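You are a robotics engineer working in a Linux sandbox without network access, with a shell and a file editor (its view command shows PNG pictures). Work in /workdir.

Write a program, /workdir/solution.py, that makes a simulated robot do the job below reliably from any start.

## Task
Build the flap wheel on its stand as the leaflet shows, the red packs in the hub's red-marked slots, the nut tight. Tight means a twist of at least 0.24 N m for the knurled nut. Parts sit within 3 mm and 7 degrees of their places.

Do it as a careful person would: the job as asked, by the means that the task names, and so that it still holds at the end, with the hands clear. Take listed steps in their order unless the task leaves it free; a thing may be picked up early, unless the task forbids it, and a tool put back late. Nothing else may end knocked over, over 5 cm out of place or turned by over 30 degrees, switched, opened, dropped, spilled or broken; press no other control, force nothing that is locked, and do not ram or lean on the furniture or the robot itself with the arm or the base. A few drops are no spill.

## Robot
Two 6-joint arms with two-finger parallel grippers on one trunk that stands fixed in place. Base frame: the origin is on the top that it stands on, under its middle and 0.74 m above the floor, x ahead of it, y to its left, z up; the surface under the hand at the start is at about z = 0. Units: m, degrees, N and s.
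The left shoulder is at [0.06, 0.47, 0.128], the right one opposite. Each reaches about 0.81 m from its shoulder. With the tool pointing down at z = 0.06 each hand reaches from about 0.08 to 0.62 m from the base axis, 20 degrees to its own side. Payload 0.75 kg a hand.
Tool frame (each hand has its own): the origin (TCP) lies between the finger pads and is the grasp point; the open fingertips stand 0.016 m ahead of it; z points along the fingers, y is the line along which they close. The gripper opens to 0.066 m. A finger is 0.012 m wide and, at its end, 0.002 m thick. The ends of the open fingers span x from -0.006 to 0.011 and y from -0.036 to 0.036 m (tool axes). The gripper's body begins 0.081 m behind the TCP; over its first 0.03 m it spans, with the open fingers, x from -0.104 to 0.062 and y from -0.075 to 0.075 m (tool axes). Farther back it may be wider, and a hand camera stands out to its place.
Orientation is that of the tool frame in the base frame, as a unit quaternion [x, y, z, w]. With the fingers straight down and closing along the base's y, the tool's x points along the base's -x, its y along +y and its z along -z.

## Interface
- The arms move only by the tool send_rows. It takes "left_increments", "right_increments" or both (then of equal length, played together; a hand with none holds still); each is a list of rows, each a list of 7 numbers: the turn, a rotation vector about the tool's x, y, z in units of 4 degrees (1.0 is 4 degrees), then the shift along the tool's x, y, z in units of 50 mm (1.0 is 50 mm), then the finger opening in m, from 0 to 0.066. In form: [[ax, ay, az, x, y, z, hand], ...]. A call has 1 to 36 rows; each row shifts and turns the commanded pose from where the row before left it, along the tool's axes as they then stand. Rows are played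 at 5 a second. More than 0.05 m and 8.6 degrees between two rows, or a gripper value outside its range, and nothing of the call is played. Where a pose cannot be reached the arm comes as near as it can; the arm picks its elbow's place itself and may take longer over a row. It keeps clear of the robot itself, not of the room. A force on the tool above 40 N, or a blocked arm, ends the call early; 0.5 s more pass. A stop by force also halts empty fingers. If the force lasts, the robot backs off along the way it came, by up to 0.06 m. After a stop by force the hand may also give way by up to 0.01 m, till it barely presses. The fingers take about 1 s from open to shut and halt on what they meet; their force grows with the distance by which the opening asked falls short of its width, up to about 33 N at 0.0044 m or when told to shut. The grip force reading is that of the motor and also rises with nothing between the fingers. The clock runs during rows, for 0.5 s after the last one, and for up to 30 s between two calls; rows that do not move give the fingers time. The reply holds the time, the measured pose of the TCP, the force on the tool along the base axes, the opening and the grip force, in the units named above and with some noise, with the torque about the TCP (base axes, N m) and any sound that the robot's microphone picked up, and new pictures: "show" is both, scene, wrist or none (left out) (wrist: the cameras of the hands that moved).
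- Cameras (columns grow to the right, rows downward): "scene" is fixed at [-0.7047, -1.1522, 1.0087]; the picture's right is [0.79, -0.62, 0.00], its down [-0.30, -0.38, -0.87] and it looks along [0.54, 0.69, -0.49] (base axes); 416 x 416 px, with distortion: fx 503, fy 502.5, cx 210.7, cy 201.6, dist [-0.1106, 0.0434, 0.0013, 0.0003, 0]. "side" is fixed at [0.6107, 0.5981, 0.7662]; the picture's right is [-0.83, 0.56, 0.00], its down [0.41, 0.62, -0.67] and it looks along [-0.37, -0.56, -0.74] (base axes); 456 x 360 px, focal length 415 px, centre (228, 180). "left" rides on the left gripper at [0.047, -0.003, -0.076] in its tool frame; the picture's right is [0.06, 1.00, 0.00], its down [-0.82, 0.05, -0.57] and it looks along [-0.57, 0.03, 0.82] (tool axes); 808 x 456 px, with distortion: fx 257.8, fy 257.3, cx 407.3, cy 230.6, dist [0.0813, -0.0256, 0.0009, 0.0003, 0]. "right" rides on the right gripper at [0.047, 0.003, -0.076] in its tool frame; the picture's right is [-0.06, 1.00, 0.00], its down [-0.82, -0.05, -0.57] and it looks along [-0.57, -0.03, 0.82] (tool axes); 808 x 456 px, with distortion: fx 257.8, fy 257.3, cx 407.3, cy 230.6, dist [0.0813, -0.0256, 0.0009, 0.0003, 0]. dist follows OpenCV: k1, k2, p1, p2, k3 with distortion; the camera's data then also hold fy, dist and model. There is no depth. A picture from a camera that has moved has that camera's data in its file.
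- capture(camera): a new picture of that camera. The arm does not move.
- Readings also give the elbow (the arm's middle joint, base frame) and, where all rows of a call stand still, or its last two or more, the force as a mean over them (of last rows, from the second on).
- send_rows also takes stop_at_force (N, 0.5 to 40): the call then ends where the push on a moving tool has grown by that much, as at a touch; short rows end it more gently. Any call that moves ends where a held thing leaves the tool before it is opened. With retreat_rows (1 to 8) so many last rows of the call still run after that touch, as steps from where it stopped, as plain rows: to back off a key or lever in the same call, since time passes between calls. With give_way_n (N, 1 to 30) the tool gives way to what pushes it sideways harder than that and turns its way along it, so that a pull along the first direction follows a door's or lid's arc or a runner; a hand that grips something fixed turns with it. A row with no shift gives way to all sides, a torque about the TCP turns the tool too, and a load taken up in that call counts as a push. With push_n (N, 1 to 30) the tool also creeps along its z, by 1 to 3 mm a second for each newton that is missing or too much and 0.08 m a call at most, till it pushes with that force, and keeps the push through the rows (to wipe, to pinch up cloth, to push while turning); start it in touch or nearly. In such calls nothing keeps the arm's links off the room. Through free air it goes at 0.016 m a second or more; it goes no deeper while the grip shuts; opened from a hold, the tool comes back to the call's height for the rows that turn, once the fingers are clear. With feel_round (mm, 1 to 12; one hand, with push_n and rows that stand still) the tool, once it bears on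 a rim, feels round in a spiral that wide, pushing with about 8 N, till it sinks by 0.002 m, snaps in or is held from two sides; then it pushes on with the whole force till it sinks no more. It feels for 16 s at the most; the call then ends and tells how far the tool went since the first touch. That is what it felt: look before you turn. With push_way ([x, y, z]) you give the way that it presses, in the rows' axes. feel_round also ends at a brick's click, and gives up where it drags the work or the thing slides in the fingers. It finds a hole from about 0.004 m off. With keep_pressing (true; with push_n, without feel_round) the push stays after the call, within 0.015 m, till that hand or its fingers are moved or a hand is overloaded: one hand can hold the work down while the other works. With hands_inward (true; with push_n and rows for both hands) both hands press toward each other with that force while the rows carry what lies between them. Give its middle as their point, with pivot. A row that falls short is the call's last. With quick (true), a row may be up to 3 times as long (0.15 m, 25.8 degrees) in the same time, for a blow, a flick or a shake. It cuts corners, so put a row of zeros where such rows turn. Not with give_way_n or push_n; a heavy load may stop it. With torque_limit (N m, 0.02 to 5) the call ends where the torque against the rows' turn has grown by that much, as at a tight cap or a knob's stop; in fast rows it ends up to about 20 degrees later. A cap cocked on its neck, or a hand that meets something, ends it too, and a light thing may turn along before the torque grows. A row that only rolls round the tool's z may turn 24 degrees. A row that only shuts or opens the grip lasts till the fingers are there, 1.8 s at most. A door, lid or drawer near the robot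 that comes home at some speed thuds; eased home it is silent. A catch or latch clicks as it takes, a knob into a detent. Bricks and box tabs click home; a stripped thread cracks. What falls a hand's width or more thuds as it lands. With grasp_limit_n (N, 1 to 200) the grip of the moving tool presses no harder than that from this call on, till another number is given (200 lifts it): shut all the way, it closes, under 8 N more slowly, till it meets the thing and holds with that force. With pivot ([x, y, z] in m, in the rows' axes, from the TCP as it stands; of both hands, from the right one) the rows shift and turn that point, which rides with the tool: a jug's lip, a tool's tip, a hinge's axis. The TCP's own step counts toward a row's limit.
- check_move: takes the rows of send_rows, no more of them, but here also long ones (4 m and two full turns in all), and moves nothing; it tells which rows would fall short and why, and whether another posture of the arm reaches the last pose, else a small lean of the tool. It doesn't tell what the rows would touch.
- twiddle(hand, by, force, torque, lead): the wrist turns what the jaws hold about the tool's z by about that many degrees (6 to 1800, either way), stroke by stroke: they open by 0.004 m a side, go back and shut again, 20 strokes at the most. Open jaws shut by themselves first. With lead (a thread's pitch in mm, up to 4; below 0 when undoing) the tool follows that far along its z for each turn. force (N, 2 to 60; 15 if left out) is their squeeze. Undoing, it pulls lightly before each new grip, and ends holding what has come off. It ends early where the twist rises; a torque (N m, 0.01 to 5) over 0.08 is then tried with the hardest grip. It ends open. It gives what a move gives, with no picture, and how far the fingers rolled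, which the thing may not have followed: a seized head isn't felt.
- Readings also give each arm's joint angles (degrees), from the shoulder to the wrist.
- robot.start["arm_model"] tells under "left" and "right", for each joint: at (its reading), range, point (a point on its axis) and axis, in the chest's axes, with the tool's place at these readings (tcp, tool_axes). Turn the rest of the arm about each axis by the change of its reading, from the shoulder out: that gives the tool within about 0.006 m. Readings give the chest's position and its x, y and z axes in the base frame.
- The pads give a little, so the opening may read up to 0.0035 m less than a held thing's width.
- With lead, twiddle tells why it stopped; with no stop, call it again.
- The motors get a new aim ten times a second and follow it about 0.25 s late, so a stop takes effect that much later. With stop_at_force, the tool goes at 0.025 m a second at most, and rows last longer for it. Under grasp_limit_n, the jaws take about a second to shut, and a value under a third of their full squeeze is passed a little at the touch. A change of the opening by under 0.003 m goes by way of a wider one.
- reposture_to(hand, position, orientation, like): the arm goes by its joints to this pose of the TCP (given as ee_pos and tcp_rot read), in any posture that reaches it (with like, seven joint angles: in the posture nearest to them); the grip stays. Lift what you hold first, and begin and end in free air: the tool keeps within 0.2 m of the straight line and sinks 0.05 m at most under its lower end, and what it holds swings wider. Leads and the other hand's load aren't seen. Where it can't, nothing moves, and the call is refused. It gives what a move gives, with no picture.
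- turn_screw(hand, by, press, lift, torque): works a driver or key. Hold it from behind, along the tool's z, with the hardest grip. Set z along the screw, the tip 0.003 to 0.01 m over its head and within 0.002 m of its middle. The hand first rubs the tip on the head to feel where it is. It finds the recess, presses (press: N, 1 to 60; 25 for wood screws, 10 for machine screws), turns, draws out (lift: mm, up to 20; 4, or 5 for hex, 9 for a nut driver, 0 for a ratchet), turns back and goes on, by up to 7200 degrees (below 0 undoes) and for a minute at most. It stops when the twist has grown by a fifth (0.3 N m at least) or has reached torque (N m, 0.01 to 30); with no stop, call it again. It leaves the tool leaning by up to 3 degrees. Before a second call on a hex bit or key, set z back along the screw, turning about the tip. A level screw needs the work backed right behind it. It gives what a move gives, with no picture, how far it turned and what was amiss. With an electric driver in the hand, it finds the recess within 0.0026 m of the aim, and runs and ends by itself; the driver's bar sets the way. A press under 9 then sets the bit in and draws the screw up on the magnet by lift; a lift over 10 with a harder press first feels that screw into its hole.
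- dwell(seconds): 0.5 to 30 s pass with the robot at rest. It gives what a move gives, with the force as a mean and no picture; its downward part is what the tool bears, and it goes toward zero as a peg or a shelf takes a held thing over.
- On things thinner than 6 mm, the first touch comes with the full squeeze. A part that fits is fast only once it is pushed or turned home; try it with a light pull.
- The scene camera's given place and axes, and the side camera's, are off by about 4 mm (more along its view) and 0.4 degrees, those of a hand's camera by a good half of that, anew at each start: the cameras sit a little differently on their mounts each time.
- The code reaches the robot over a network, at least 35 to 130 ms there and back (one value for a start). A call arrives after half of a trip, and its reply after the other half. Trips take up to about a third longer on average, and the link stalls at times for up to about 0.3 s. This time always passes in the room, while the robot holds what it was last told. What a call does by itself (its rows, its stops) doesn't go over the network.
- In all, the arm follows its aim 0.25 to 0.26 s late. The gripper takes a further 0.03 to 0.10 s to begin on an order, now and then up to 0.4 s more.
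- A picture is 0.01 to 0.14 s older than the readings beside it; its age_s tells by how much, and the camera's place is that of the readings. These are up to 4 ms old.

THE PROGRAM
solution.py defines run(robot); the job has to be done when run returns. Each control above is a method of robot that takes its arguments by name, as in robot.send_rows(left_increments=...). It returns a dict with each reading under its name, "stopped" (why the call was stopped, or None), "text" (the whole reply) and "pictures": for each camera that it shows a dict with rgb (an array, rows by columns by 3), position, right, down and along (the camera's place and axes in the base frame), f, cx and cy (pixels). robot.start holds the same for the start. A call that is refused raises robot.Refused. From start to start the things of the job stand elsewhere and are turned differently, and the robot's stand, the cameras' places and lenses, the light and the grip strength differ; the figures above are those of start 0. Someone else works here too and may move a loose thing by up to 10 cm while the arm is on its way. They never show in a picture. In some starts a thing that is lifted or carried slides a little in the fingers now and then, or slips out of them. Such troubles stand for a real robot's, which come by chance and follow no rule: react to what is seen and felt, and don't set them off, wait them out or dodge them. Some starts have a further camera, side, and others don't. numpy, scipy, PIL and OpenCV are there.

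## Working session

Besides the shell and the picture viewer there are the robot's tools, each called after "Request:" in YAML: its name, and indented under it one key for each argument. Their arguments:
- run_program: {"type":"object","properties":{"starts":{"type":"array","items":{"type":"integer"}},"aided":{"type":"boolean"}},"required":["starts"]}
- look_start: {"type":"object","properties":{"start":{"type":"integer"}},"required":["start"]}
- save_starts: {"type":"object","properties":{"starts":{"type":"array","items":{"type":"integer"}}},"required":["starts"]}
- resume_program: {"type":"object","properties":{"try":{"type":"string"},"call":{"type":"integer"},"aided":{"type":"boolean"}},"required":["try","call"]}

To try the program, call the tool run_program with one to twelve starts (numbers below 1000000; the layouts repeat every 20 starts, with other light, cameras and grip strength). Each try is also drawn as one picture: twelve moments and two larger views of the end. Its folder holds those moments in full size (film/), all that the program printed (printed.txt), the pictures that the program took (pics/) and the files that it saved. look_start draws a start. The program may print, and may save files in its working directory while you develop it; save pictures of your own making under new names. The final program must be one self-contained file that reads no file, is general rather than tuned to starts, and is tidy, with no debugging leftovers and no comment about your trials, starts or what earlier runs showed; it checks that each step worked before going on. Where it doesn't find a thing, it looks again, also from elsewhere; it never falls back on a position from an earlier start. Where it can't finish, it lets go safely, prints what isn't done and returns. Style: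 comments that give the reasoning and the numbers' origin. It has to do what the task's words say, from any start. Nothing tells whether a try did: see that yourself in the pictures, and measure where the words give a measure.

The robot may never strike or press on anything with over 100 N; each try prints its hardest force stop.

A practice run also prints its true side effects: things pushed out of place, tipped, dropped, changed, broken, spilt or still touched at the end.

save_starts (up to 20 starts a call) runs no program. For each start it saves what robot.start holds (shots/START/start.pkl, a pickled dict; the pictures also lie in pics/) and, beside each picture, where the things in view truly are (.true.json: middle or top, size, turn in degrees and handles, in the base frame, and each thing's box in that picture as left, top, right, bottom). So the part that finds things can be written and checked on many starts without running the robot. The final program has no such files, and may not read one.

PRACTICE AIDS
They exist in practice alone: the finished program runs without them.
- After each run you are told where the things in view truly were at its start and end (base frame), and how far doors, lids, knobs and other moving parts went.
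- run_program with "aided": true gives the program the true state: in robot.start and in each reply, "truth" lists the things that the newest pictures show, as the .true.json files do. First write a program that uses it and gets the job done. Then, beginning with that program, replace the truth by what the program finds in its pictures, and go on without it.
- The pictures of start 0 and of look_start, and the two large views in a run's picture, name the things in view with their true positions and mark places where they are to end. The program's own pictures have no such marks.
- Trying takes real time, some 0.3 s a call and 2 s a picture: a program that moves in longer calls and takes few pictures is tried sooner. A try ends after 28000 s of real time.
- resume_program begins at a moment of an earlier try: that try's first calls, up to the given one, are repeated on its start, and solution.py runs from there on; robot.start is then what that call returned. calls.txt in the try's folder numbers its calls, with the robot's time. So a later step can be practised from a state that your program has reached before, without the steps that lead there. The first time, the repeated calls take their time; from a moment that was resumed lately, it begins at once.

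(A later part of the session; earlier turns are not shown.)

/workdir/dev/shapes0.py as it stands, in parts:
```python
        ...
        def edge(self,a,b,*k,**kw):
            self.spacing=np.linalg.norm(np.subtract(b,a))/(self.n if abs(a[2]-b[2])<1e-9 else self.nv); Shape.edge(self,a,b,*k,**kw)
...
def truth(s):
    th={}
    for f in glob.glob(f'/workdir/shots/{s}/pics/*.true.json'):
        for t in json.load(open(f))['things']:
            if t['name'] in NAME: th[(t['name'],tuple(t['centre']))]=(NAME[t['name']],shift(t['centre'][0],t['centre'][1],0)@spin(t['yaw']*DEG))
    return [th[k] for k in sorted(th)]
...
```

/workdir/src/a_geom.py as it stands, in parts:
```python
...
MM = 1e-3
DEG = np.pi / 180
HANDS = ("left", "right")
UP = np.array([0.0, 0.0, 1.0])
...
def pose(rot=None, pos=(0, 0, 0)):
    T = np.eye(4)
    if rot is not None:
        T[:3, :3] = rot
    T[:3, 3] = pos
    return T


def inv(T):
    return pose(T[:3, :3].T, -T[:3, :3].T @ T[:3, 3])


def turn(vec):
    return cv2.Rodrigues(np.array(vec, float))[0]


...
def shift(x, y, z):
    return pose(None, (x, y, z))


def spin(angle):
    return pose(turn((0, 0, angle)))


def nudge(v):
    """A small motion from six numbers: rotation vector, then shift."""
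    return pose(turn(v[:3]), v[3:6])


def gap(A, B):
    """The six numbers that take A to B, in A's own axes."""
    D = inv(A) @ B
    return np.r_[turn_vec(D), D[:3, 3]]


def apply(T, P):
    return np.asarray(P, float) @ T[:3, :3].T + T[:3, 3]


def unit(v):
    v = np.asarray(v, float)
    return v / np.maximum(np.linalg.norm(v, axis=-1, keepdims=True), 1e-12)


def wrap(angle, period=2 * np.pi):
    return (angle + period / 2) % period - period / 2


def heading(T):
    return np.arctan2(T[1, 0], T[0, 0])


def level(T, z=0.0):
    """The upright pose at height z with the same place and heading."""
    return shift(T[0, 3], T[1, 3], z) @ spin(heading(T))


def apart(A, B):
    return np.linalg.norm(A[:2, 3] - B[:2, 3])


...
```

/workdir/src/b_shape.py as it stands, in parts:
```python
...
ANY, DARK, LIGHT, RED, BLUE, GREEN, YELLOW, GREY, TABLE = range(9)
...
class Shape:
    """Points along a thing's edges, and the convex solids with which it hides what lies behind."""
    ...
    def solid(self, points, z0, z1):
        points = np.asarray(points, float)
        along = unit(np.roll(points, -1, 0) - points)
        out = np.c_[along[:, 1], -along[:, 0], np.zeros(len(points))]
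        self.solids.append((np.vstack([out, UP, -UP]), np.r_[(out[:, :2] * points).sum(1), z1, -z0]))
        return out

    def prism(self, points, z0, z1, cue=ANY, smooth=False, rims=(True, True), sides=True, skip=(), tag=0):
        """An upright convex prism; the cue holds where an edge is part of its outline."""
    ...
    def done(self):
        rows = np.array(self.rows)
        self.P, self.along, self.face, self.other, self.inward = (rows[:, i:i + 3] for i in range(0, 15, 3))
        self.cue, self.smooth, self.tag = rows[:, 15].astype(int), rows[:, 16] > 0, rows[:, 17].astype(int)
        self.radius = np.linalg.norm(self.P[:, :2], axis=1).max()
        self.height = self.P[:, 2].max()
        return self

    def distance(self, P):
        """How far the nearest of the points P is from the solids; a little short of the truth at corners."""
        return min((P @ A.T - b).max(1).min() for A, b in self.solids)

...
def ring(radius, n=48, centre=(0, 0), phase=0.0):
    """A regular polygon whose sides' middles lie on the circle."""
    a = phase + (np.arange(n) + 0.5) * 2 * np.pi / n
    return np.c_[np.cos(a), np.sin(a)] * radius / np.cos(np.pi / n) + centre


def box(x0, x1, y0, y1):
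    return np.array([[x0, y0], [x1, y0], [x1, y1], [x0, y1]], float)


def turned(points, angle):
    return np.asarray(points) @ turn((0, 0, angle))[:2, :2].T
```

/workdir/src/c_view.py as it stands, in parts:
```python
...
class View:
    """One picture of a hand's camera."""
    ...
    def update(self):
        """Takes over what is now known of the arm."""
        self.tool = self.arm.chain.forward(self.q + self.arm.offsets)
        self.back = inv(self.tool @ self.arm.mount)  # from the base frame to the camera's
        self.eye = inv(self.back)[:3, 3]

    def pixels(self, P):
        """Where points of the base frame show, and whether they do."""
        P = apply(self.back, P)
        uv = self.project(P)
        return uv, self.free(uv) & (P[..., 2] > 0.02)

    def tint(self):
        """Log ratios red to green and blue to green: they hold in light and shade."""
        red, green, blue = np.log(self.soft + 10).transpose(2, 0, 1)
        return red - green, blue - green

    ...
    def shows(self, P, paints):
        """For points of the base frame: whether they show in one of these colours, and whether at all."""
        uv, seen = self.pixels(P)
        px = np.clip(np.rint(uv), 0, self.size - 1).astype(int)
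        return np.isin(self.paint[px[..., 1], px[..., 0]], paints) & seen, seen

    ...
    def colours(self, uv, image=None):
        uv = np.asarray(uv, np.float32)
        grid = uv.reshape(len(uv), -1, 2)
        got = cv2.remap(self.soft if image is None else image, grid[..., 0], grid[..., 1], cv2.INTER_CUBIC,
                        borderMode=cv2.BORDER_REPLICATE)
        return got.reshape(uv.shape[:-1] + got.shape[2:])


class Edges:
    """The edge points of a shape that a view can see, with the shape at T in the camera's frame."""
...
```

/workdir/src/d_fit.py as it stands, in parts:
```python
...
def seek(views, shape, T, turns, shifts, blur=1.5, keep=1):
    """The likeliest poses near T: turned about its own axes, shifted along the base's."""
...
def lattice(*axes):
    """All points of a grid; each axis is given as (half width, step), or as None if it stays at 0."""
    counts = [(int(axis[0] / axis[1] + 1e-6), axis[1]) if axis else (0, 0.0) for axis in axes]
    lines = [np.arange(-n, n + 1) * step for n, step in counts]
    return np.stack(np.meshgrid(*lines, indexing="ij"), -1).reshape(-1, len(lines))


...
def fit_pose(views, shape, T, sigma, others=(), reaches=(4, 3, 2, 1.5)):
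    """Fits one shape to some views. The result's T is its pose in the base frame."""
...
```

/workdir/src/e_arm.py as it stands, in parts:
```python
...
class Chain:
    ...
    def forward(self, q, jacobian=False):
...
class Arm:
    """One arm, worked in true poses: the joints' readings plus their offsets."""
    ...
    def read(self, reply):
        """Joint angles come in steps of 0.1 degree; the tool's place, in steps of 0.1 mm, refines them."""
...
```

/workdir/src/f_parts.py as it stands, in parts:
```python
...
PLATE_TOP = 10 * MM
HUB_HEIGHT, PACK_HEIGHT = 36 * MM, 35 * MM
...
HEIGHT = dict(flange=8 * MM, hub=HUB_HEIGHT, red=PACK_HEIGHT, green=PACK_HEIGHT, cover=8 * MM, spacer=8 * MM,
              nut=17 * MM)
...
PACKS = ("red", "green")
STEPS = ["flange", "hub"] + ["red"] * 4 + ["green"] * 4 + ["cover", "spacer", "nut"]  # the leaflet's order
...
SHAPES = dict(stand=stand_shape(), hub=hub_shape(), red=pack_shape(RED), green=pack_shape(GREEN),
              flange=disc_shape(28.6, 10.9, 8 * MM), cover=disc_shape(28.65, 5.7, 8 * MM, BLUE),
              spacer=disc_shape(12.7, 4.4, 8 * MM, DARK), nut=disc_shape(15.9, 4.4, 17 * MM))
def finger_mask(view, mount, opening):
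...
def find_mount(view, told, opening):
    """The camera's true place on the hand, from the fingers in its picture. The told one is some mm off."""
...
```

View /workdir/v/a.png

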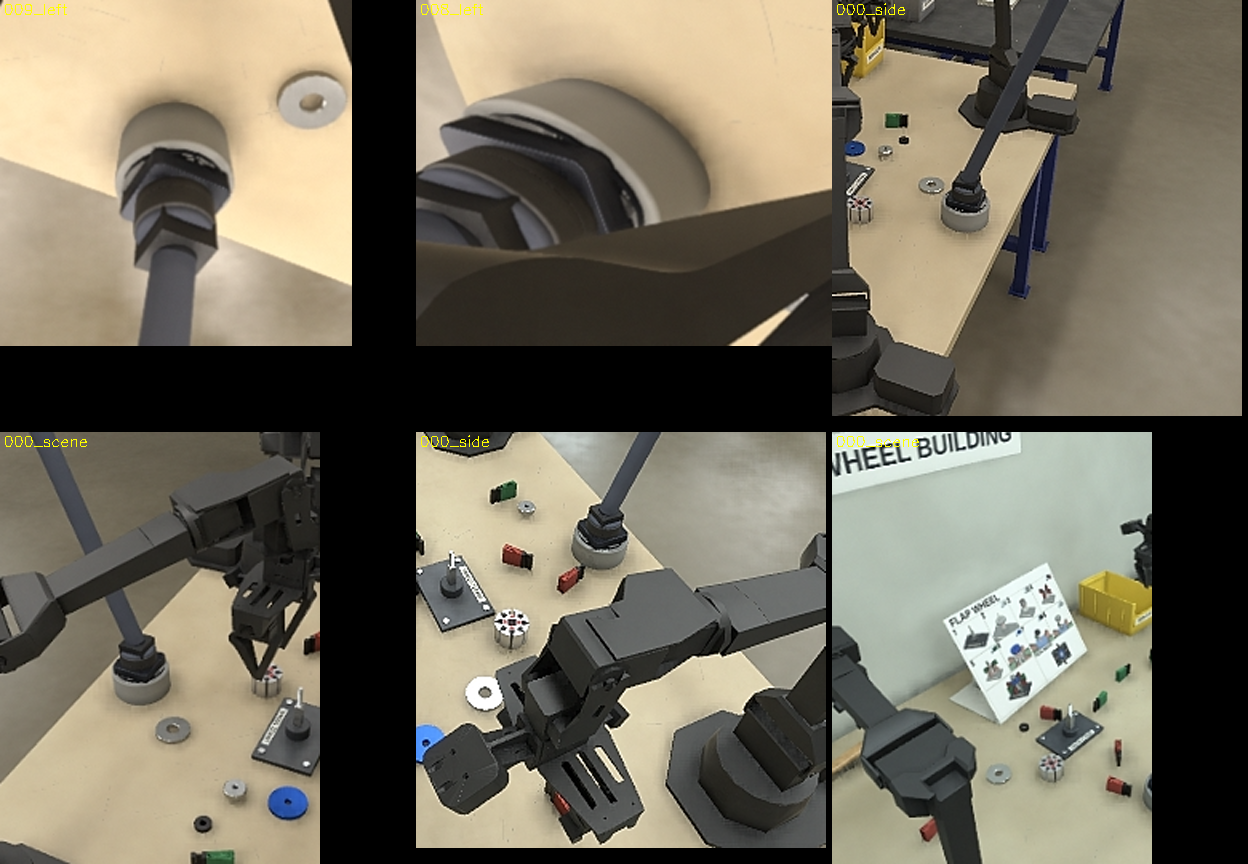

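```bash
cd /workdir; cat > src/g_room.py <<'EOF'
# ---------------------------------------------------------------- the room

def leaflet_shape():
    """An A3 sheet that leans back; the origin is under the middle of its lower edge."""
    s = Shape(10 * MM)
    half, run, rise = 211 * MM, 143 * MM, 266 * MM
    face = unit([-rise, 0, run])
    corners = np.array([(0, half, 0), (0, -half, 0), (run, -half, rise), (run, half, rise)])
    for a, b in zip(corners, np.roll(corners, -1, 0)):
        s.edge(a, b, face, face, corners.mean(0) - (a + b) / 2, LIGHT)
    s.solid(box(0, run + 50 * MM, -half, half), 0, rise)
    A, b = s.solids.pop()
    s.solids.append((np.vstack([A, face]), np.r_[b, 0]))
    return s.done()


def block_shape(*prisms):
    s = Shape(20 * MM)
    for outline, top in prisms:
        s.prism(outline, 0, top)
    return s.done()


SHAPES.update(leaflet=leaflet_shape(),
              mast=block_shape((ring(0.047, 16), 0.07), (ring(0.036, 16), 0.14), (box(-0.2, 0.02, -0.02, 0.02), 0.6)),
              foot=block_shape((ring(0.105, 8), 0.025), (ring(0.07, 8), 0.16)))
# What is kept clear round a thing, for the doubt about its place; 1.5 mm for anything else.
MARGIN = dict(leaflet=8 * MM, bin=10 * MM, mast=4 * MM, foot=4 * MM)


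def skin(low, high, step):
    """Points all over a tapering block; its ends are given as (x0, x1, y0, y1, z) in mm."""
    low, high = np.array(low, float), np.array(high, float)
    size = np.maximum(low, high)[[1, 3]] - np.minimum(low, high)[[0, 2]]
    lines = [np.linspace(0, 1, int(length / step) + 2) for length in (*size, abs(high[4] - low[4]))]
    u = np.stack(np.meshgrid(*lines), -1).reshape(-1, 3)
    u = u[((u == 0) | (u == 1)).any(1)]
    x0, x1, y0, y1, z = (low + u[:, 2:] * (high - low)).T
    return np.c_[x0 + u[:, 0] * (x1 - x0), y0 + u[:, 1] * (y1 - y0), z] * MM


# The hand in the tool's frame. Fingers: y counts outward from the pad. Body: rail, camera, bracket, wrist.
FINGER = np.vstack([skin((-2, 9, 0, 3, 16), (-17, 17, 0, 19, -24), 4),
                    skin((-17, 18, 0, 20, -25), (-33, 33, 0, 32, -72), 9)])
BODY = np.vstack([skin((-35, 35, -77, 77, -75), (-35, 35, -77, 77, -115), 12),
                  skin((0, 64, -15, 15, -66), (0, 64, -15, 15, -100), 8),
                  skin((-106, 0, -26, 26, -81), (-106, 0, -26, 26, -160), 13),
                  skin((-42, 42, -42, 42, -115), (-42, 42, -42, 42, -240), 20)])
BODY_MARGIN = 4 * MM  # on top of a thing's: a degree's lean moves the hand's body by 2 to 4 mm
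TIP = 16 * MM  # the fingertips ahead of the TCP


def fingers(opening):
    one = FINGER + (0, opening / 2, 0)
    return np.vstack([one, one * (1, -1, 1)])


class Thing:
    def __init__(self, kind, T, shape=None):
        self.kind, self.T, self.shape = kind, T, shape or SHAPES[kind]


def clearance(P, things, enough=30 * MM):
    """The room between some points of the base frame and the nearest of the things."""
    for thing in things:
        there = apply(inv(thing.T), P)
        margin = MARGIN.get(thing.kind, 1.5 * MM)
        near = (np.hypot(*there[:, :2].T) < thing.shape.radius + margin + enough) \
            & (there[:, 2] < thing.shape.height + margin + enough)
        if near.any():
            enough = min(enough, thing.shape.distance(there[near]) - margin)
    return enough


def hand_clearance(T, opening, things):
    body = apply(T, BODY)
    return min(clearance(apply(T, fingers(opening)), things), clearance(body, things) - BODY_MARGIN,
               body[:, 2].min() - 2 * BODY_MARGIN)


EOF
cat > src/h_see.py <<'EOF'
# ---------------------------------------------------------------- finding things

CELL = 3 * MM
# The bench top within the arms' reach, as a map whose first index runs along x.
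MAP = lattice((0.39, CELL), (0.66, CELL)).reshape(261, 441, 2) + (0.33, 0)
PAINT = dict(red=RED, green=GREEN, cover=BLUE)  # all else is grey, from black to white


def paint_map(views, paints, z, region=(slice(None),)):
    """For each cell, the share of the views in which a point at height z has one of these colours."""
    P = np.dstack([MAP[region], np.full(MAP[region].shape[:2], z)]).astype(np.float32)
    hits, seen = np.sum([view.shows(P, paints) for view in views], 0)
    return (hits / (seen + 0.2)).astype(np.float32)


def spots(share, outline, rim, yaws, count, origin=None):
    """The places and headings at which an outline is best filled, and a rim round it is not."""
    half = int((np.linalg.norm(outline, axis=1).max() + rim) / CELL) + 1
    cells = lattice((half, 1), (half, 1)).reshape(2 * half + 1, -1, 2) * CELL
    out = unit(np.roll(outline, -1, 0) - outline) @ [[0, -1], [1, 0]]
    scores = []
    for yaw in yaws:
        beyond = (turned(cells, -yaw) @ out.T - (out * outline).sum(1)).max(2)
        inner, outer = beyond < 0, (beyond > 0) & (beyond < rim)
        scores.append(cv2.filter2D(share, -1, inner / inner.sum() - outer / outer.sum(), borderType=0))
    best, which = np.max(scores, 0), np.argmax(scores, 0)
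    found = []
    for _ in range(count):
        i, j = np.unravel_index(best.argmax(), best.shape)
        found.append((best[i, j], shift(*MAP[i, j], 0) @ spin(yaws[which[i, j]])))
        best[np.linalg.norm(MAP - MAP[i, j], axis=2) < 25 * MM] = -1
    return found


def covered(things, margin):
    """The cells of the map on which these things stand."""
    mask = np.zeros(MAP.shape[:2], np.uint8)
    for thing in things:
        cells = (apply(thing.T, thing.shape.P)[:, :2] - MAP[0, 0]) / CELL
        cv2.fillConvexPoly(mask, cv2.convexHull(np.rint(cells[:, ::-1]).astype(np.int32)), 1)
    return cv2.distanceTransform(1 - mask, cv2.DIST_L2, 3) * CELL <= margin


def in_sight(views, shape, T, others=(), most=4):
    """The views that show a thing best: nearly whole, and from near."""
    worth = []
    for view in views:
        seen = view.back @ T
        points = len(Edges(view, shape, seen, [(thing.shape, view.back @ thing.T) for thing in others]))
        share = view.pixels(apply(T, shape.P))[1].mean()
        worth.append(points * share ** 2 / np.linalg.norm(seen[:3, 3]) if share > 0.4 and points > 12 else 0)
    return [views[i] for i in np.argsort(worth)[::-1][:most] if worth[i] > 0.25 * max(worth)]


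def lock_on_stand(view, T, wide):
    """The stand's fit to one view; wide, while the arm's pose is still some degrees in doubt."""
    shape = SHAPES["stand"]
    if wide:
        starts = []
        for flip in (0, np.pi):
            near, = seek([view], shape, T @ spin(flip), lattice(None, None, (12 * DEG, 6 * DEG)),
                         lattice((44 * MM, 4 * MM), (44 * MM, 4 * MM), (10 * MM, 10 * MM)), 3)
            starts += seek([view], shape, near, lattice((4 * DEG, 4 * DEG), (4 * DEG, 4 * DEG), (3 * DEG, 3 * DEG)),
                           lattice((9 * MM, 3 * MM), (9 * MM, 3 * MM), (12 * MM, 6 * MM)), 2, keep=2)
    else:
        starts = seek([view], shape, T, lattice(None, None, None), lattice((12 * MM, 2 * MM), (12 * MM, 2 * MM), None), 2)
    fits = [fit_pose([view], shape, start, [3 * DEG] * 3 + [10 * MM] * 3, (), (6, 4, 3, 2, 1.5)) for start in starts]
    return max(fits, key=lambda fit: fit.overall)


class Sighting:
    """A thing's pose as one camera saw it, with weights for the six numbers of a miss."""

    def __init__(self, view, thing, fit):
        self.view, self.thing, self.seen = view, thing, fit.poses[0]
        self.used = slice(6 - len(fit.cov), 6)
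        # No fit is trusted beyond the lens data and the camera's mount: 0.15 degrees, 0.5 mm.
        floor = np.diag(np.repeat([0.15 * DEG, 0.5 * MM], 3)[self.used] ** 2)
        self.weights = np.linalg.inv(np.linalg.cholesky(fit.cov + floor))


# How far the joints' readings are off: the hand is told to be some mm out of place, but some degrees askew.
OFFSET_SPREAD = np.array([0.6, 0.5, 0.5, 2.5, 2.5, 2.5]) * DEG


def calibrate(arms, views, sightings):
    """Finds the joints' offsets, and the things' places on the table, that bear out all sightings."""
    things = list(dict.fromkeys(s.thing for s in sightings))
    starts = [level(thing.T) for thing in things]

    def take(x):
        for arm, offsets in zip(arms, x[:12].reshape(2, 6)):
            arm.offsets = offsets * OFFSET_SPREAD
        for thing, start, (dx, dy, yaw) in zip(things, starts, x[12:].reshape(-1, 3)):
            thing.T = start @ shift(dx * 0.01, dy * 0.01, 0) @ spin(yaw * 2 * DEG)
        for view in views:
            view.update()

    def misses(x):
        take(x)
        return np.concatenate([s.weights @ gap(s.seen, s.view.back @ s.thing.T)[s.used] for s in sightings]
                              + [x[:12], x[12:] / 10])

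    x = np.r_[np.ravel([arm.offsets / OFFSET_SPREAD for arm in arms]), np.zeros(3 * len(things))]
    result = least_squares(misses, x, loss="soft_l1", f_scale=2, max_nfev=12)
    take(result.x)
    return np.sqrt(np.mean(result.fun ** 2))


def find_stand(arms, views, robot_parts):
    """Finds the stand and, by its sight from all sides, the joints' offsets."""
    share = paint_map(views, [GREY], PLATE_TOP) * ~covered(robot_parts, 30 * MM)
    for _, T in spots(share, box(-50, 50, -75, 75) * MM, 25 * MM, np.arange(-90, 90, 6) * DEG, 6):
        stand, sightings = Thing("stand", T), []
        for view in in_sight(views, stand.shape, T, most=len(views)):
            known = any(s.view.arm is view.arm for s in sightings)
            fit = lock_on_stand(view, stand.T, not known)
            if known and fit.overall < 0.6:
                fit = lock_on_stand(view, stand.T, True)
            if fit.overall > 0.6 and len(fit.edges[0]) > 120:  # true fits reach 0.7 to 0.9, false ones 0.45
                stand.T = stand.T if sightings else fit.T
                sightings.append(Sighting(view, stand, fit))
                calibrate(arms, views, sightings)
        if all(sum(s.view.arm is arm for s in sightings) >= 2 for arm in arms):
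            return stand, sightings
    return None, []


def find_leaflet(views, robot_parts):
    # Where the leaflet stands, no view sees the table.
    hidden = np.clip(1 - 3 * paint_map(views, [TABLE], 0), 0, 1) * paint_map(views, [GREY], 10 * MM)
    hidden *= ~covered(robot_parts, 30 * MM)
    shape, fits = SHAPES["leaflet"], []
    for _, T in spots(hidden, box(0, 0.1, -0.211, 0.211), 30 * MM, np.arange(-45, 46, 3) * DEG, 3):
        T, = seek(views, shape, T, lattice(None, None, (2 * DEG, 2 * DEG)),
                  lattice((20 * MM, 4 * MM), (30 * MM, 5 * MM), None), 3)
        fits.append(fit_pose(views, shape, T, [0, 0, 2 * DEG, 10 * MM, 10 * MM, 0], (), (8, 5, 3)))
    fit = max(fits, key=lambda fit: fit.overall)
    return Thing("leaflet", fit.T), fit.overall


def find_bins(views):
    """The yellow bin, as a block of its height on what is yellow both low down and higher up."""
    yellow = np.minimum(paint_map(views, [YELLOW], 10 * MM), paint_map(views, [YELLOW], 70 * MM)) > 0.4
    yellow = cv2.morphologyEx(yellow.astype(np.uint8), cv2.MORPH_OPEN, np.ones((5, 5), np.uint8))
    count, labels = cv2.connectedComponents(cv2.dilate(yellow, np.ones((25, 25), np.uint8)))
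    bins = []
    for k in range(1, count):
        points = MAP[(labels == k) & (yellow > 0)].astype(np.float32)
        middle, size, angle = cv2.minAreaRect(points)
        shape = block_shape((box(-1, 1, -1, 1) * size / 2, 0.13))
        bins.append(Thing("bin", shift(*middle, 0) @ spin(angle * DEG), shape))
    return bins


def paint_share(views, kind, T):
    """How much of a part's top face shows in its colour."""
    if kind in PACKS:
        P = lattice((15 * MM, 5 * MM), (3 * MM, 3 * MM), None) + (10 * MM, 0, PACK_HEIGHT - 2 * MM)
    else:
        P = np.c_[ring(SHAPES[kind].radius * 0.72, 16), np.full(16, HEIGHT[kind])]
    hits, seen = np.sum([view.shows(apply(T, P), [PAINT.get(kind, GREY)]) for view in views], (0, 2))
    return hits / max(seen, 1)


def lock_on_part(views, kind, T, others, doubt, turns=None):
    """The fit of a part that stands on the table within `doubt` of T."""
    shape = SHAPES[kind]
    if turns is None:
        turns = np.arange(0, 360, 15) if kind in PACKS else np.arange(0, 90, 9) if kind == "hub" else [0]
    step = max(doubt / 6, 1.5 * MM)
    starts = seek(views, shape, T, np.outer(turns, UP * DEG), lattice((doubt, step), (doubt, step), None), 2, keep=2)
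    sigma = [0, 0, 8 * DEG * (len(turns) > 1), 4 * MM, 4 * MM, 0]
    return max((fit_pose(views, shape, start, sigma, others, (4, 3, 2)) for start in starts), key=lambda f: f.overall)


def find_parts(views, wanted, others):
    """Looks for parts of the wanted kinds; the others are things that are known already."""
    taken, found = covered(others, 0), []
    for kind in dict.fromkeys(wanted):
        outline = box(-18, 18, -6, 6) * MM if kind in PACKS else ring(SHAPES[kind].radius, 16)
        share = paint_map(views, [PAINT.get(kind, GREY)], HEIGHT[kind] * (0.9 if kind in PACKS else 1)) * ~taken
        yaws = np.arange(0, 180, 30) * DEG if kind in PACKS else [0]
        for score, T in spots(share, outline, 9 * MM, yaws, wanted.count(kind) + 4):
            near = [thing for thing in others if apart(thing.T, T) < thing.shape.radius + 0.15]
            best = in_sight(views, SHAPES[kind], T, near, 3)
            if score > 0.15 and best:
                fit = lock_on_part(best, kind, T, near, 18 * MM if kind in PACKS else 9 * MM)
                found.append((fit.overall * paint_share(best, kind, fit.T) ** 0.5, Thing(kind, fit.T)))
    parts, wanted = [], list(wanted)
    for worth, part in sorted(found, key=lambda pair: -pair[0]):
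        ok = part.kind in wanted and worth > 0.3 and clearance(apply(part.T, part.shape.P), parts + others) > -6 * MM
        part.worth = worth; part.ok = ok
        if ok:
            parts.append(part)
            wanted.remove(part.kind)
    find_parts.found = found
    return parts


def sight_parts(views, parts, others):
    """Each part's place in each view that shows it well, for the calibration."""
    sightings = []
    for part in parts:
        near = [thing for thing in others + parts
                if thing is not part and apart(thing.T, part.T) < thing.shape.radius + 0.1]
        for view in in_sight(views, part.shape, part.T, near, 6):
            T, = seek([view], part.shape, part.T, [UP * 0], lattice((9 * MM, 1.5 * MM), (9 * MM, 1.5 * MM), None))
            fit = fit_pose([view], part.shape, T, [0, 0, 0, 5 * MM, 5 * MM, 5 * MM], near, (3, 2, 1.5))
            if fit.overall > 0.5:
                sightings.append(Sighting(view, part, fit))
    return sightings


EOF
cat > dev/sv.py <<'EOF'
exec(open('/workdir/dev/lib.py').read()); exec('NAME='+open('/workdir/dev/shapes0.py').read().split('NAME=')[1].split('def fingers')[0])
import time
class R: pass
def load(s):
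    f=sorted(glob.glob(f'/workdir/runs/0[01][09]_start{s}/log.pkl'))[-1]
    r=R(); r.start,log=pickle.load(open(f,'rb'))
    arms={h:Arm(r,h) for h in HANDS}; views=[]
    for e in log:
        a=arms[e['hand']]; a.q=e['q']; a.width=e['width']
        v=View(a,e['picture']); v.name=e['hand'][0]+e['name']
        if e['name']=='start': a.mount=find_mount(v,a.mount,v.opening)[0]; v.update()
        v.blocked=finger_mask(v,a.mount,v.opening); views.append(v)
    for a in arms.values():
        S=[]
        for v in views:
            if v.arm is a:
                uv,ok=v.pixels(lattice((0.18,.01),(0.3,.01),None)+(0.27,0,0)); px=np.rint(uv[ok]).astype(int)
                S.append(np.array(v.tint())[:,px[:,1],px[:,0]])
        a.table_tint=np.median(np.hstack(S),1)
    return list(arms.values()),views
EOF
cat > dev/t5.py <<'EOF'
exec(open('/workdir/dev/sv.py').read())
np.set_printoptions(formatter={'float':lambda x:'%5.2f'%x})
def score(s,parts):
    tr=truth(s); out=[]
    for k,T in tr:
        c=[p for p in parts if p.kind==k and apart(p.T,T)<0.025]
        if not c: print('   MISSING',k,T[:2,3]*100); continue
        p=c[0]; dy=wrap(heading(p.T)-heading(T),2*np.pi if k in PACKS else np.pi/2)/DEG if k in PACKS+('hub',) else 0
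        if abs(dy)>5: print('   YAW',k,dy)
        out.append(np.r_[(p.T-T)[:2,3]*1e3,dy])
    for p in parts:
        if not any(p.kind==k and apart(p.T,T)<0.025 for k,T in tr): print('   FALSE/unlisted',p.kind,p.T[:2,3]*100,'%.2f'%p.worth)
    out=np.array(out); return 'mean %s max %s'%(out.mean(0),np.abs(out).max(0))
for s in map(int,sys.argv[1:]):
    arms,views=load(s); t=time.time()
    fixed=[Thing('mast',np.eye(4))]+[Thing('foot',shift(*a.chain.shoulder[:2],0)) for a in arms]
    stand,S=find_stand(arms,views,fixed); t1=time.time()
    print(s,'stand',stand.T[:2,3]*100,len(S),end=' ')
    leaf,q=find_leaflet(views,fixed); bins=find_bins(views); t2=time.time()
    print('leaf',leaf.T[:2,3]*100,'%.0f q%.2f'%(heading(leaf.T)/DEG,q),'bins',[(np.round(b.T[:2,3]*100),np.round(np.abs(b.shape.P).max(0)*200)[:2]) for b in bins])
    others=fixed+[stand,leaf]+bins
    parts=find_parts(views,STEPS,others); t3=time.time()
    print('  ',score(s,parts),'worst true %.2f'%min(p.worth for p in parts),'best other',[(p.kind,round(float(w),2)) for w,p in sorted(find_parts.found,key=lambda a:-a[0]) if not p.ok and min(apart(p.T,o.T) for o in parts if o.kind==p.kind or 0) >0.02][:2] if len(parts)==13 else '')
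    S+=sight_parts(views,parts,others); t4=time.time(); rms=calibrate(arms,views,S); t5=time.time()
    print('  ',score(s,parts),len(S),'rms %.2f'%rms,stand.T[:2,3]*100,'t',np.diff([t,t1,t2,t3,t4,t5])); print('  ',arms[0].offsets/DEG,arms[1].offsets/DEG)
EOF
python3 dev/t5.py 0 1 2 3 4
```

```text
0 stand [29.26  8.73] 9 leaf [50.86  3.82] 2 q0.62 bins [(array([59.00, -47.00]), array([16.00, 27.00]))]
   MISSING red [36.70 38.80]
   mean [-2.28 -2.71 -0.15] max [ 3.55  3.55  1.66] worst true 0.51 best other [('red', 0.53), ('red', 0.41)]
   MISSING red [36.70 38.80]
   mean [-2.65 -2.44 -0.15] max [ 4.60  3.57  1.66] 64 rms 0.81 [29.22  8.76] t [ 3.50  1.09  7.37  0.64  1.11]
   [-0.68 -0.16 -0.26  1.98  1.38 -2.51] [ 0.95  0.06  0.33 -3.01  0.40  1.41]
1 stand [29.54  9.53] 9 leaf [50.13 14.61] -5 q0.56 bins [(array([60.00, -45.00]), array([14.00, 25.00]))]
   MISSING red [20.90 13.60]
   mean [ 0.16  5.03  0.33] max [ 4.58  7.93  0.95] worst true 0.47 best other [('red', 0.56), ('green', 0.31)]
   MISSING red [20.90 13.60]
   mean [ 0.20  5.22  0.33] max [ 5.04  7.95  0.95] 58 rms 0.74 [29.54  9.54] t [ 3.47  1.06  7.13  0.66  0.91]
   [-0.09  0.20 -0.26 -2.81  1.98 -0.09] [ 0.52  0.46 -0.67  0.80 -1.24 -2.15]
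2 stand [29.45 -0.64] 9 leaf [51.44 -5.05] 0 q0.65 bins [(array([68.00, -52.00]), array([ 6.00, 15.00]))]
   mean [-0.66  3.63  0.23] max [ 2.29  5.73  4.46] worst true 0.37 best other [('nut', 0.26), ('red', 0.21)]
   mean [-2.84  2.95  0.23] max [ 4.00  4.15  4.46] 73 rms 0.94 [29.23 -0.72] t [ 3.35  1.05  7.73  0.86  1.67]
   [ 1.52  0.22  0.17 -4.53  0.54  0.57] [-0.60 -0.08  0.17  1.94  0.22  0.80]
3 stand [30.40 -1.11] 6 leaf [49.68 -12.53] 8 q0.55 bins [(array([60.00, -58.00]), array([17.00, 24.00]))]
   MISSING red [15.60 -2.90]
   MISSING red [37.50 -2.40]
   mean [ 8.57 -2.20  0.10] max [10.17  6.45  1.97] worst true 0.41 best other [('red', 0.49), ('red', 0.47)]
   MISSING red [15.60 -2.90]
   MISSING red [37.50 -2.40]
   mean [ 6.79 -0.55  0.10] max [ 9.29  2.86  1.97] 45 rms 0.99 [30.15 -1.00] t [ 3.00  1.09  6.59  0.48  1.11]
   [-0.07  0.16 -0.08 -0.13 -1.86  3.24] [ 1.42  0.60 -0.41 -3.80 -2.76  1.98]
4 stand [23.95 -0.89] 8 leaf [45.30 -3.18] 4 q0.54 bins [(array([44.00, -57.00]), array([ 4.00, 18.00])), (array([69.00, -55.00]), array([ 2.00, 10.00]))]
   mean [-5.18  1.30  0.13] max [ 6.54  3.53  0.71] worst true 0.42 best other [('flange', 0.29), ('nut', 0.19)]
   mean [-6.44  2.06  0.13] max [ 7.69  3.27  0.71] 71 rms 1.14 [23.83 -0.80] t [ 3.26  1.01  7.23  0.76  1.62]
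   [ 0.10  0.24 -0.12 -1.33  3.15 -0.22] [-0.90 -0.66  0.16  3.54  1.54 -1.97]
```

```bash
cd /workdir; cat > /tmp/p.py <<'EOF'
s=open('src/h_see.py').read()
s=s.replace('''        ok = part.kind in wanted and worth > 0.3 and clearance(apply(part.T, part.shape.P), parts + others) > -6 * MM
''','''        core = apply(part.T, (part.shape.P + UP * part.shape.height / 2) / 2)
        ok = part.kind in wanted and worth > 0.3 and clearance(core, parts + others) > -2 * MM
''')
open('src/h_see.py','w').write(s)
s=open('dev/t5.py').read()
s=s.replace("out=np.array(out); return 'mean %s max %s'%(out.mean(0),np.abs(out).max(0))","out=np.array(out); return 'mean %s dev %s'%(out.mean(0),np.abs(out-out.mean(0)).max(0))")
s=s.replace("    print('  ',score(s,parts),'worst","    print('  ',score(s,parts)*0,'worst")
s+='''    m=Shape(3*MM); m.prism(ring(.0455),0,.04,smooth=True,rims=(True,False)); m.done()
    for a in arms:
        f=fit_pose([v for v in views if v.arm is a],m,np.eye(4),[0,0,0,.01,.01,0],(),(8,5,3,2)); print('   mast',f.T[:2,3]*1e3,'%.2f'%f.overall,end='')
    print()
'''
open('dev/t5.py','w').write(s)
EOF
python3 /tmp/p.py; (python3 dev/t5.py 0 1 2 3 4 > /tmp/o1 & python3 dev/t5.py 5 6 7 8 9 > /tmp/o2; wait; cat /tmp/o1 /tmp/o2)
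```

```text
0 stand [29.26  8.73] 9 leaf [50.86  3.82] 2 q0.62 bins [(array([59.00, -47.00]), array([16.00, 27.00]))]
    worst true 0.51 best other [('flange', 0.33), ('nut', 0.27)]
   mean [-2.87 -2.46 -0.10] dev [ 1.83  1.16  1.56] 71 rms 0.82 [29.20  8.76] t [ 3.55  1.10  7.38  0.76  3.10]
   [-0.65 -0.17 -0.27  1.99  1.40 -2.48] [ 0.96  0.01  0.40 -3.01  0.37  1.39]
   mast [ 1.26  0.82] 0.45   mast [-0.19 -5.30] 0.50
1 stand [29.54  9.53] 9 leaf [50.13 14.61] -5 q0.56 bins [(array([60.00, -45.00]), array([14.00, 25.00]))]
    worst true 0.47 best other [('green', 0.31), ('flange', 0.3)]
   mean [ 0.12  5.12  0.36] dev [ 4.94  3.61  0.59] 67 rms 0.73 [29.55  9.53] t [ 3.62  1.12  7.61  0.95  1.59]
   [-0.08  0.22 -0.27 -2.81  1.97 -0.09] [ 0.52  0.44 -0.65  0.81 -1.25 -2.13]
   mast [ 3.92  3.94] 0.49   mast [ 4.97 -1.75] 0.45
2 stand [29.45 -0.64] 9 leaf [51.44 -5.05] 0 q0.65 bins [(array([68.00, -52.00]), array([ 6.00, 15.00]))]
    worst true 0.37 best other [('nut', 0.26), ('red', 0.21)]
   mean [-2.84  2.95  0.23] dev [ 1.16  1.21  4.23] 73 rms 0.94 [29.23 -0.72] t [ 3.65  1.19  8.73  0.91  1.92]
   [ 1.52  0.22  0.17 -4.53  0.54  0.57] [-0.60 -0.08  0.17  1.94  0.22  0.80]
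   mast [-0.13  5.34] 0.48   mast [ 0.71  0.33] 0.45
3 stand [30.40 -1.11] 6 leaf [49.68 -12.53] 8 q0.55 bins [(array([60.00, -58.00]), array([17.00, 24.00]))]
    worst true 0.41 best other [('flange', 0.29), ('spacer', 0.25)]
   mean [ 6.21 -0.13 -0.08] dev [ 1.41  2.32  2.13] 61 rms 0.92 [30.14 -0.97] t [ 3.28  1.18  6.82  0.87  3.75]
   [-0.11  0.05  0.10 -0.13 -1.97  3.20] [ 1.45  0.54 -0.32 -3.79 -2.84  1.96]
   mast [ 5.35  3.08] 0.40   mast [ 8.22 -4.19] 0.43
4 stand [23.95 -0.89] 8 leaf [45.30 -3.18] 4 q0.54 bins [(array([44.00, -57.00]), array([ 4.00, 18.00])), (array([69.00, -55.00]), array([ 2.00, 10.00]))]
    worst true 0.42 best other [('flange', 0.29), ('nut', 0.19)]
   mean [-6.44  2.06  0.13] dev [ 1.26  1.21  0.82] 71 rms 1.14 [23.83 -0.80] t [ 3.48  1.11  7.58  0.96  1.66]
   [ 0.10  0.24 -0.12 -1.33  3.15 -0.22] [-0.90 -0.66  0.16  3.54  1.54 -1.97]
   mast [-3.25  3.77] 0.46   mast [ 0.21  0.27] 0.35
5 stand [24.87 -5.80] 10 leaf [47.15 -1.80] -1 q0.64 bins [(array([52.00, -60.00]), array([18.00, 13.00]))]
    worst true 0.45 best other [('spacer', 0.28), ('flange', 0.28)]
   mean [ 3.42  2.77  0.55] dev [ 7.04  3.74  1.37] 71 rms 1.01 [24.86 -5.72] t [ 3.62  1.15  6.72  0.78  3.32]
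   [-0.87  0.05 -0.32 -1.36  2.48 -1.08] [ 2.06  0.53 -0.43 -3.37 -3.07 -4.61]
   mast [ 4.56  3.48] 0.48   mast [ 4.34 -5.19] 0.47
6 stand [24.71  8.61] 7 leaf [46.16  8.28] 3 q0.61 bins [(array([57.00, -52.00]), array([30.00, 24.00]))]
   MISSING green [11.30 -1.30]
    worst true 0.42 best other 
   MISSING green [11.30 -1.30]
   mean [ 4.57 -2.17 -0.05] dev [ 1.07  1.05  0.60] 64 rms 1.01 [24.95  8.78] t [ 3.24  1.18  6.63  0.76  1.86]
   [-0.02  0.11 -0.58  0.07 -0.60  1.10] [-0.05 -0.21  0.67 -1.50 -1.06 -0.15]
   mast [ 7.51  3.00] 0.46   mast [ 7.09 -6.28] 0.44
7 stand [30.34 -2.05] 8 leaf [51.89  1.53] -2 q0.53 bins [(array([59.00, -58.00]), array([16.00, 26.00]))]
    worst true 0.34 best other [('spacer', 0.4), ('nut', 0.28)]
   mean [ 4.24 -10.98 -1.10] dev [10.43  9.31  1.93] 72 rms 1.24 [29.98 -2.15] t [ 3.80  1.12  6.77  0.81  2.79]
   [ 0.79  0.11 -0.62  2.72 -4.20  1.65] [-2.09 -1.23  1.66  0.31  1.42 -1.54]
   mast [ 8.80  1.69] 0.44   mast [ 9.11 -6.63] 0.42
8 stand [29.93 -0.83] 8 leaf [49.40 -5.09] -6 q0.49 bins [(array([59.00, -55.00]), array([12.00, 26.00]))]
   MISSING red [39.60 16.50]
    worst true 0.39 best other 
   MISSING red [39.60 16.50]
   mean [ 0.42  1.76 -0.12] dev [ 1.37  1.31  2.64] 67 rms 0.96 [29.53 -0.82] t [ 3.91  1.21  7.50  0.75  2.64]
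   [-0.39 -1.14  1.53  1.40 -1.72  1.58] [-1.65 -0.52  0.36  4.44  0.35  2.12]
   mast [ 4.82  0.16] 0.45   mast [ 4.13 -0.63] 0.41
9 stand [29.93 -1.28] 8 leaf [51.87  4.96] 3 q0.62 bins [(array([59.00, -55.00]), array([25.00, 12.00]))]
    worst true 0.51 best other [('flange', 0.27), ('nut', 0.25)]
   mean [ 3.27 -2.66 -0.34] dev [ 1.12  1.62  1.31] 82 rms 0.90 [29.84 -1.25] t [ 3.86  1.15  7.11  0.91  2.31]
   [-0.50 -0.40  0.08  1.72 -1.24 -5.93] [-0.28  0.11 -0.06 -0.97  0.37  1.95]
   mast [ 6.59  3.47] 0.41   mast [ 6.18 -5.68] 0.45
```

```bash
cd /workdir; cat > dev/t10.py <<'EOF'
exec(open('/workdir/dev/sv.py').read())
np.set_printoptions(formatter={'float':lambda x:'%5.2f'%x})
for s in map(int,sys.argv[1:]):
    arms,views=load(s)
    fixed=[Thing('mast',np.eye(4))]+[Thing('foot',shift(*a.chain.shoulder[:2],0)) for a in arms]
    stand,S=find_stand(arms,views,fixed)
    leaf,q=find_leaflet(views,fixed)
    others=fixed+[stand,leaf]; parts=find_parts(views,STEPS,others)
    S+=sight_parts(views,parts,others); calibrate(arms,views,S)
    things=list(dict.fromkeys(x.thing for x in S)); T0=[t.T for t in things]; ti=[things.index(x.thing) for x in S]; vi=[views.index(x.view) for x in S]
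    tr=truth(s)
    for name,sb,sm in (('plain',[1e-5]*6,1e-5),('mount',[1e-5]*6,.25),('z',[1e-5]*5+[4],.25),('base',[.5,.5,1e-5,4,4,4],.25)):
        sb=np.array(sb)*([DEG]*3+[MM]*3)
        def mk(x):
            B=[]
            for v in views:
                k=arms.index(v.arm); o=x[15*k:15*k+15]; sh=shift(*v.arm.chain.shoulder[:2],0)
                B.append(inv(sh@nudge(o[6:12]*sb)@inv(sh)@v.arm.chain.forward(v.q+o[:6]*OFFSET_SPREAD)@pose(turn(o[12:]*sm*DEG))@v.arm.mount))
            T=[t@shift(a*.01,b*.01,0)@spin(c*2*DEG) for t,(a,b,c) in zip(T0,x[30:].reshape(-1,3))]
            return B,T
        def res(x):
            B,T=mk(x)
            return np.concatenate([z.weights@gap(z.seen,B[j]@T[i])[z.used] for z,i,j in zip(S,ti,vi)]+[x[:30],x[30:]/10])
        x=np.zeros(30+3*len(things)); x[:6]=arms[0].offsets/OFFSET_SPREAD; x[15:21]=arms[1].offsets/OFFSET_SPREAD
        r=least_squares(res,x,loss='soft_l1',f_scale=2,max_nfev=10); x=r.x; B,T=mk(x)
        A=[];Bb=[]
        for t,Tt in zip(things,T):
            c=[U for k,U in tr if k==t.kind and apart(U,Tt)<.03]
            if c: A.append(Tt[0,3]+1j*Tt[1,3]); Bb.append(c[0][0,3]+1j*c[0][1,3])
        A,Bb=np.array(A),np.array(Bb); k=np.vdot(Bb-Bb.mean(),A-A.mean())/np.vdot(Bb-Bb.mean(),Bb-Bb.mean()); e=np.abs(A-A.mean()-k/abs(k)*(Bb-Bb.mean()))
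        print(s,name,'cost %.0f'%r.cost,'rot %.2f scale %.4f err %.2f'%(np.angle(k)/DEG,abs(k),np.sqrt(np.mean(e**2))*1e3),*[np.r_[x[o:o+3]*OFFSET_SPREAD[:3]/DEG,(x[o+6:o+12]*sb/([DEG]*3+[MM]*3))[[0,1,3,4,5]]] for o in (0,15)])
EOF
(python3 dev/t10.py 0 7 4 > /tmp/o1 & python3 dev/t10.py 5 8 1 > /tmp/o2; wait; cat /tmp/o1 /tmp/o2)
```

```text
0 plain cost 85 rot -0.06 scale 1.0007 err 0.77 [-0.65 -0.17 -0.27 -0.00  0.00  0.00  0.00  0.00] [ 0.96  0.01  0.40 -0.00 -0.00 -0.00 -0.00 -0.00]
0 mount cost 60 rot -0.03 scale 1.0012 err 0.73 [-0.65 -0.06 -0.40 -0.00  0.00  0.00  0.00  0.00] [ 1.02  0.09  0.27 -0.00 -0.00 -0.00  0.00 -0.00]
0 z cost 59 rot -0.04 scale 1.0012 err 0.73 [-0.63 -0.08 -0.43 -0.00  0.00  0.00  0.00 -0.25] [ 1.04  0.03  0.21 -0.00 -0.00  0.00 -0.00 -0.81]
0 base cost 50 rot -0.34 scale 1.0013 err 0.68 [-0.30 -0.11 -0.43 -0.03  0.21  2.37  0.48  0.20] [ 0.63 -0.01  0.15 -0.22 -0.26 -2.38 -0.46 -1.14]
7 plain cost 181 rot -1.83 scale 0.9969 err 1.25 [ 0.79  0.11 -0.62 -0.00  0.00  0.00  0.00  0.00] [-2.09 -1.23  1.67  0.00  0.00  0.00 -0.00  0.00]
7 mount cost 137 rot -1.71 scale 0.9981 err 0.87 [ 0.75  0.09 -0.61 -0.00  0.00  0.00  0.00 -0.00] [-1.93 -0.91  1.25  0.00  0.00  0.00 -0.00 -0.00]
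7 z cost 125 rot -1.65 scale 0.9977 err 0.94 [ 0.82 -0.39 -0.73 -0.00  0.00 -0.00  0.00 -4.37] [-1.80 -1.11  1.01  0.00  0.00  0.00 -0.00 -2.92]
7 base cost 75 rot -1.20 scale 1.0004 err 0.64 [ 0.45  0.45 -0.99 -0.54  0.31 -3.88  2.70 -1.91] [-1.28 -0.22  0.33  0.19 -0.10  3.87 -2.81 -1.62]
4 plain cost 145 rot 0.21 scale 0.9970 err 0.89 [ 0.10  0.24 -0.12 -0.00 -0.00 -0.00  0.00 -0.00] [-0.90 -0.66  0.16  0.00  0.00  0.00 -0.00 -0.00]
4 mount cost 109 rot 0.26 scale 0.9979 err 0.72 [ 0.15  0.28 -0.19 -0.00  0.00 -0.00  0.00 -0.00] [-0.96 -0.50 -0.03  0.00  0.00 -0.00 -0.00 -0.00]
4 z cost 99 rot 0.28 scale 0.9976 err 0.74 [ 0.17  0.05 -0.34 -0.00 -0.00  0.00  0.00 -2.78] [-0.94 -0.69 -0.29  0.00  0.00  0.00 -0.00 -3.04]
4 base cost 72 rot 0.53 scale 0.9993 err 0.44 [-0.02  0.38 -0.34 -0.18 -0.04 -1.43  0.60 -1.51] [-0.61 -0.33 -0.32  0.35  0.55  1.43 -0.60 -1.09]
5 plain cost 106 rot 1.10 scale 1.0017 err 0.58 [-0.87  0.05 -0.32 -0.00  0.00 -0.00 -0.00 -0.00] [ 2.06  0.53 -0.43 -0.00 -0.00 -0.00 -0.00 -0.00]
5 mount cost 89 rot 1.09 scale 1.0015 err 0.53 [-0.79  0.13 -0.47 -0.00  0.00  0.00  0.00 -0.00] [ 2.09  0.52 -0.42 -0.00 -0.00  0.00  0.00 -0.00]
5 z cost 88 rot 1.04 scale 1.0015 err 0.54 [-0.75  0.20 -0.47 -0.00  0.00 -0.00 -0.00  0.63] [ 2.08  0.39 -0.46 -0.00 -0.00 -0.00  0.00 -1.11]
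5 base cost 81 rot 0.56 scale 1.0011 err 0.48 [-0.27  0.14 -0.46 -0.04  0.17  3.61 -0.37  0.54] [ 1.57  0.04 -0.40 -0.30 -0.05 -3.59  0.41 -1.55]
8 plain cost 109 rot -0.12 scale 1.0000 err 0.74 [-0.39 -1.14  1.53  0.00 -0.00 -0.00  0.00  0.00] [-1.65 -0.52  0.36  0.00  0.00 -0.00 -0.00 -0.00]
8 mount cost 89 rot -0.10 scale 1.0003 err 0.69 [-0.33 -1.03  1.36 -0.00 -0.00  0.00  0.00 -0.00] [-1.62 -0.45  0.26  0.00  0.00 -0.00 -0.00  0.00]
8 z cost 86 rot -0.15 scale 1.0002 err 0.68 [-0.27 -0.87  1.42 -0.00 -0.00 -0.00  0.00  1.64] [-1.68 -0.66  0.15  0.00  0.00  0.00 -0.00 -2.31]
8 base cost 59 rot 0.08 scale 1.0014 err 0.68 [-0.32  0.24  0.67 -0.31 -0.41 -1.59  2.65  2.02] [-1.30  0.13 -0.14  0.43 -0.15  1.60 -2.63 -1.37]
1 plain cost 68 rot 0.91 scale 1.0011 err 0.53 [-0.08  0.22 -0.27  0.00 -0.00  0.00  0.00 -0.00] [ 0.52  0.44 -0.65 -0.00 -0.00  0.00 -0.00 -0.00]
1 mount cost 47 rot 0.83 scale 1.0012 err 0.47 [ 0.04  0.35 -0.42  0.00 -0.00  0.00  0.00  0.00] [ 0.48  0.47 -0.67 -0.00 -0.00 -0.00 -0.00 -0.00]
1 z cost 46 rot 0.81 scale 1.0012 err 0.48 [ 0.07  0.36 -0.45  0.00 -0.00 -0.00 -0.00 -0.12] [ 0.47  0.39 -0.71 -0.00 -0.00  0.00 -0.00 -0.93]
1 base cost 41 rot 0.71 scale 1.0009 err 0.50 [ 0.09  0.27 -0.49  0.19 -0.16  0.66  0.26 -0.55] [ 0.35  0.21 -0.69 -0.17 -0.09 -0.66 -0.23 -1.40]
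```

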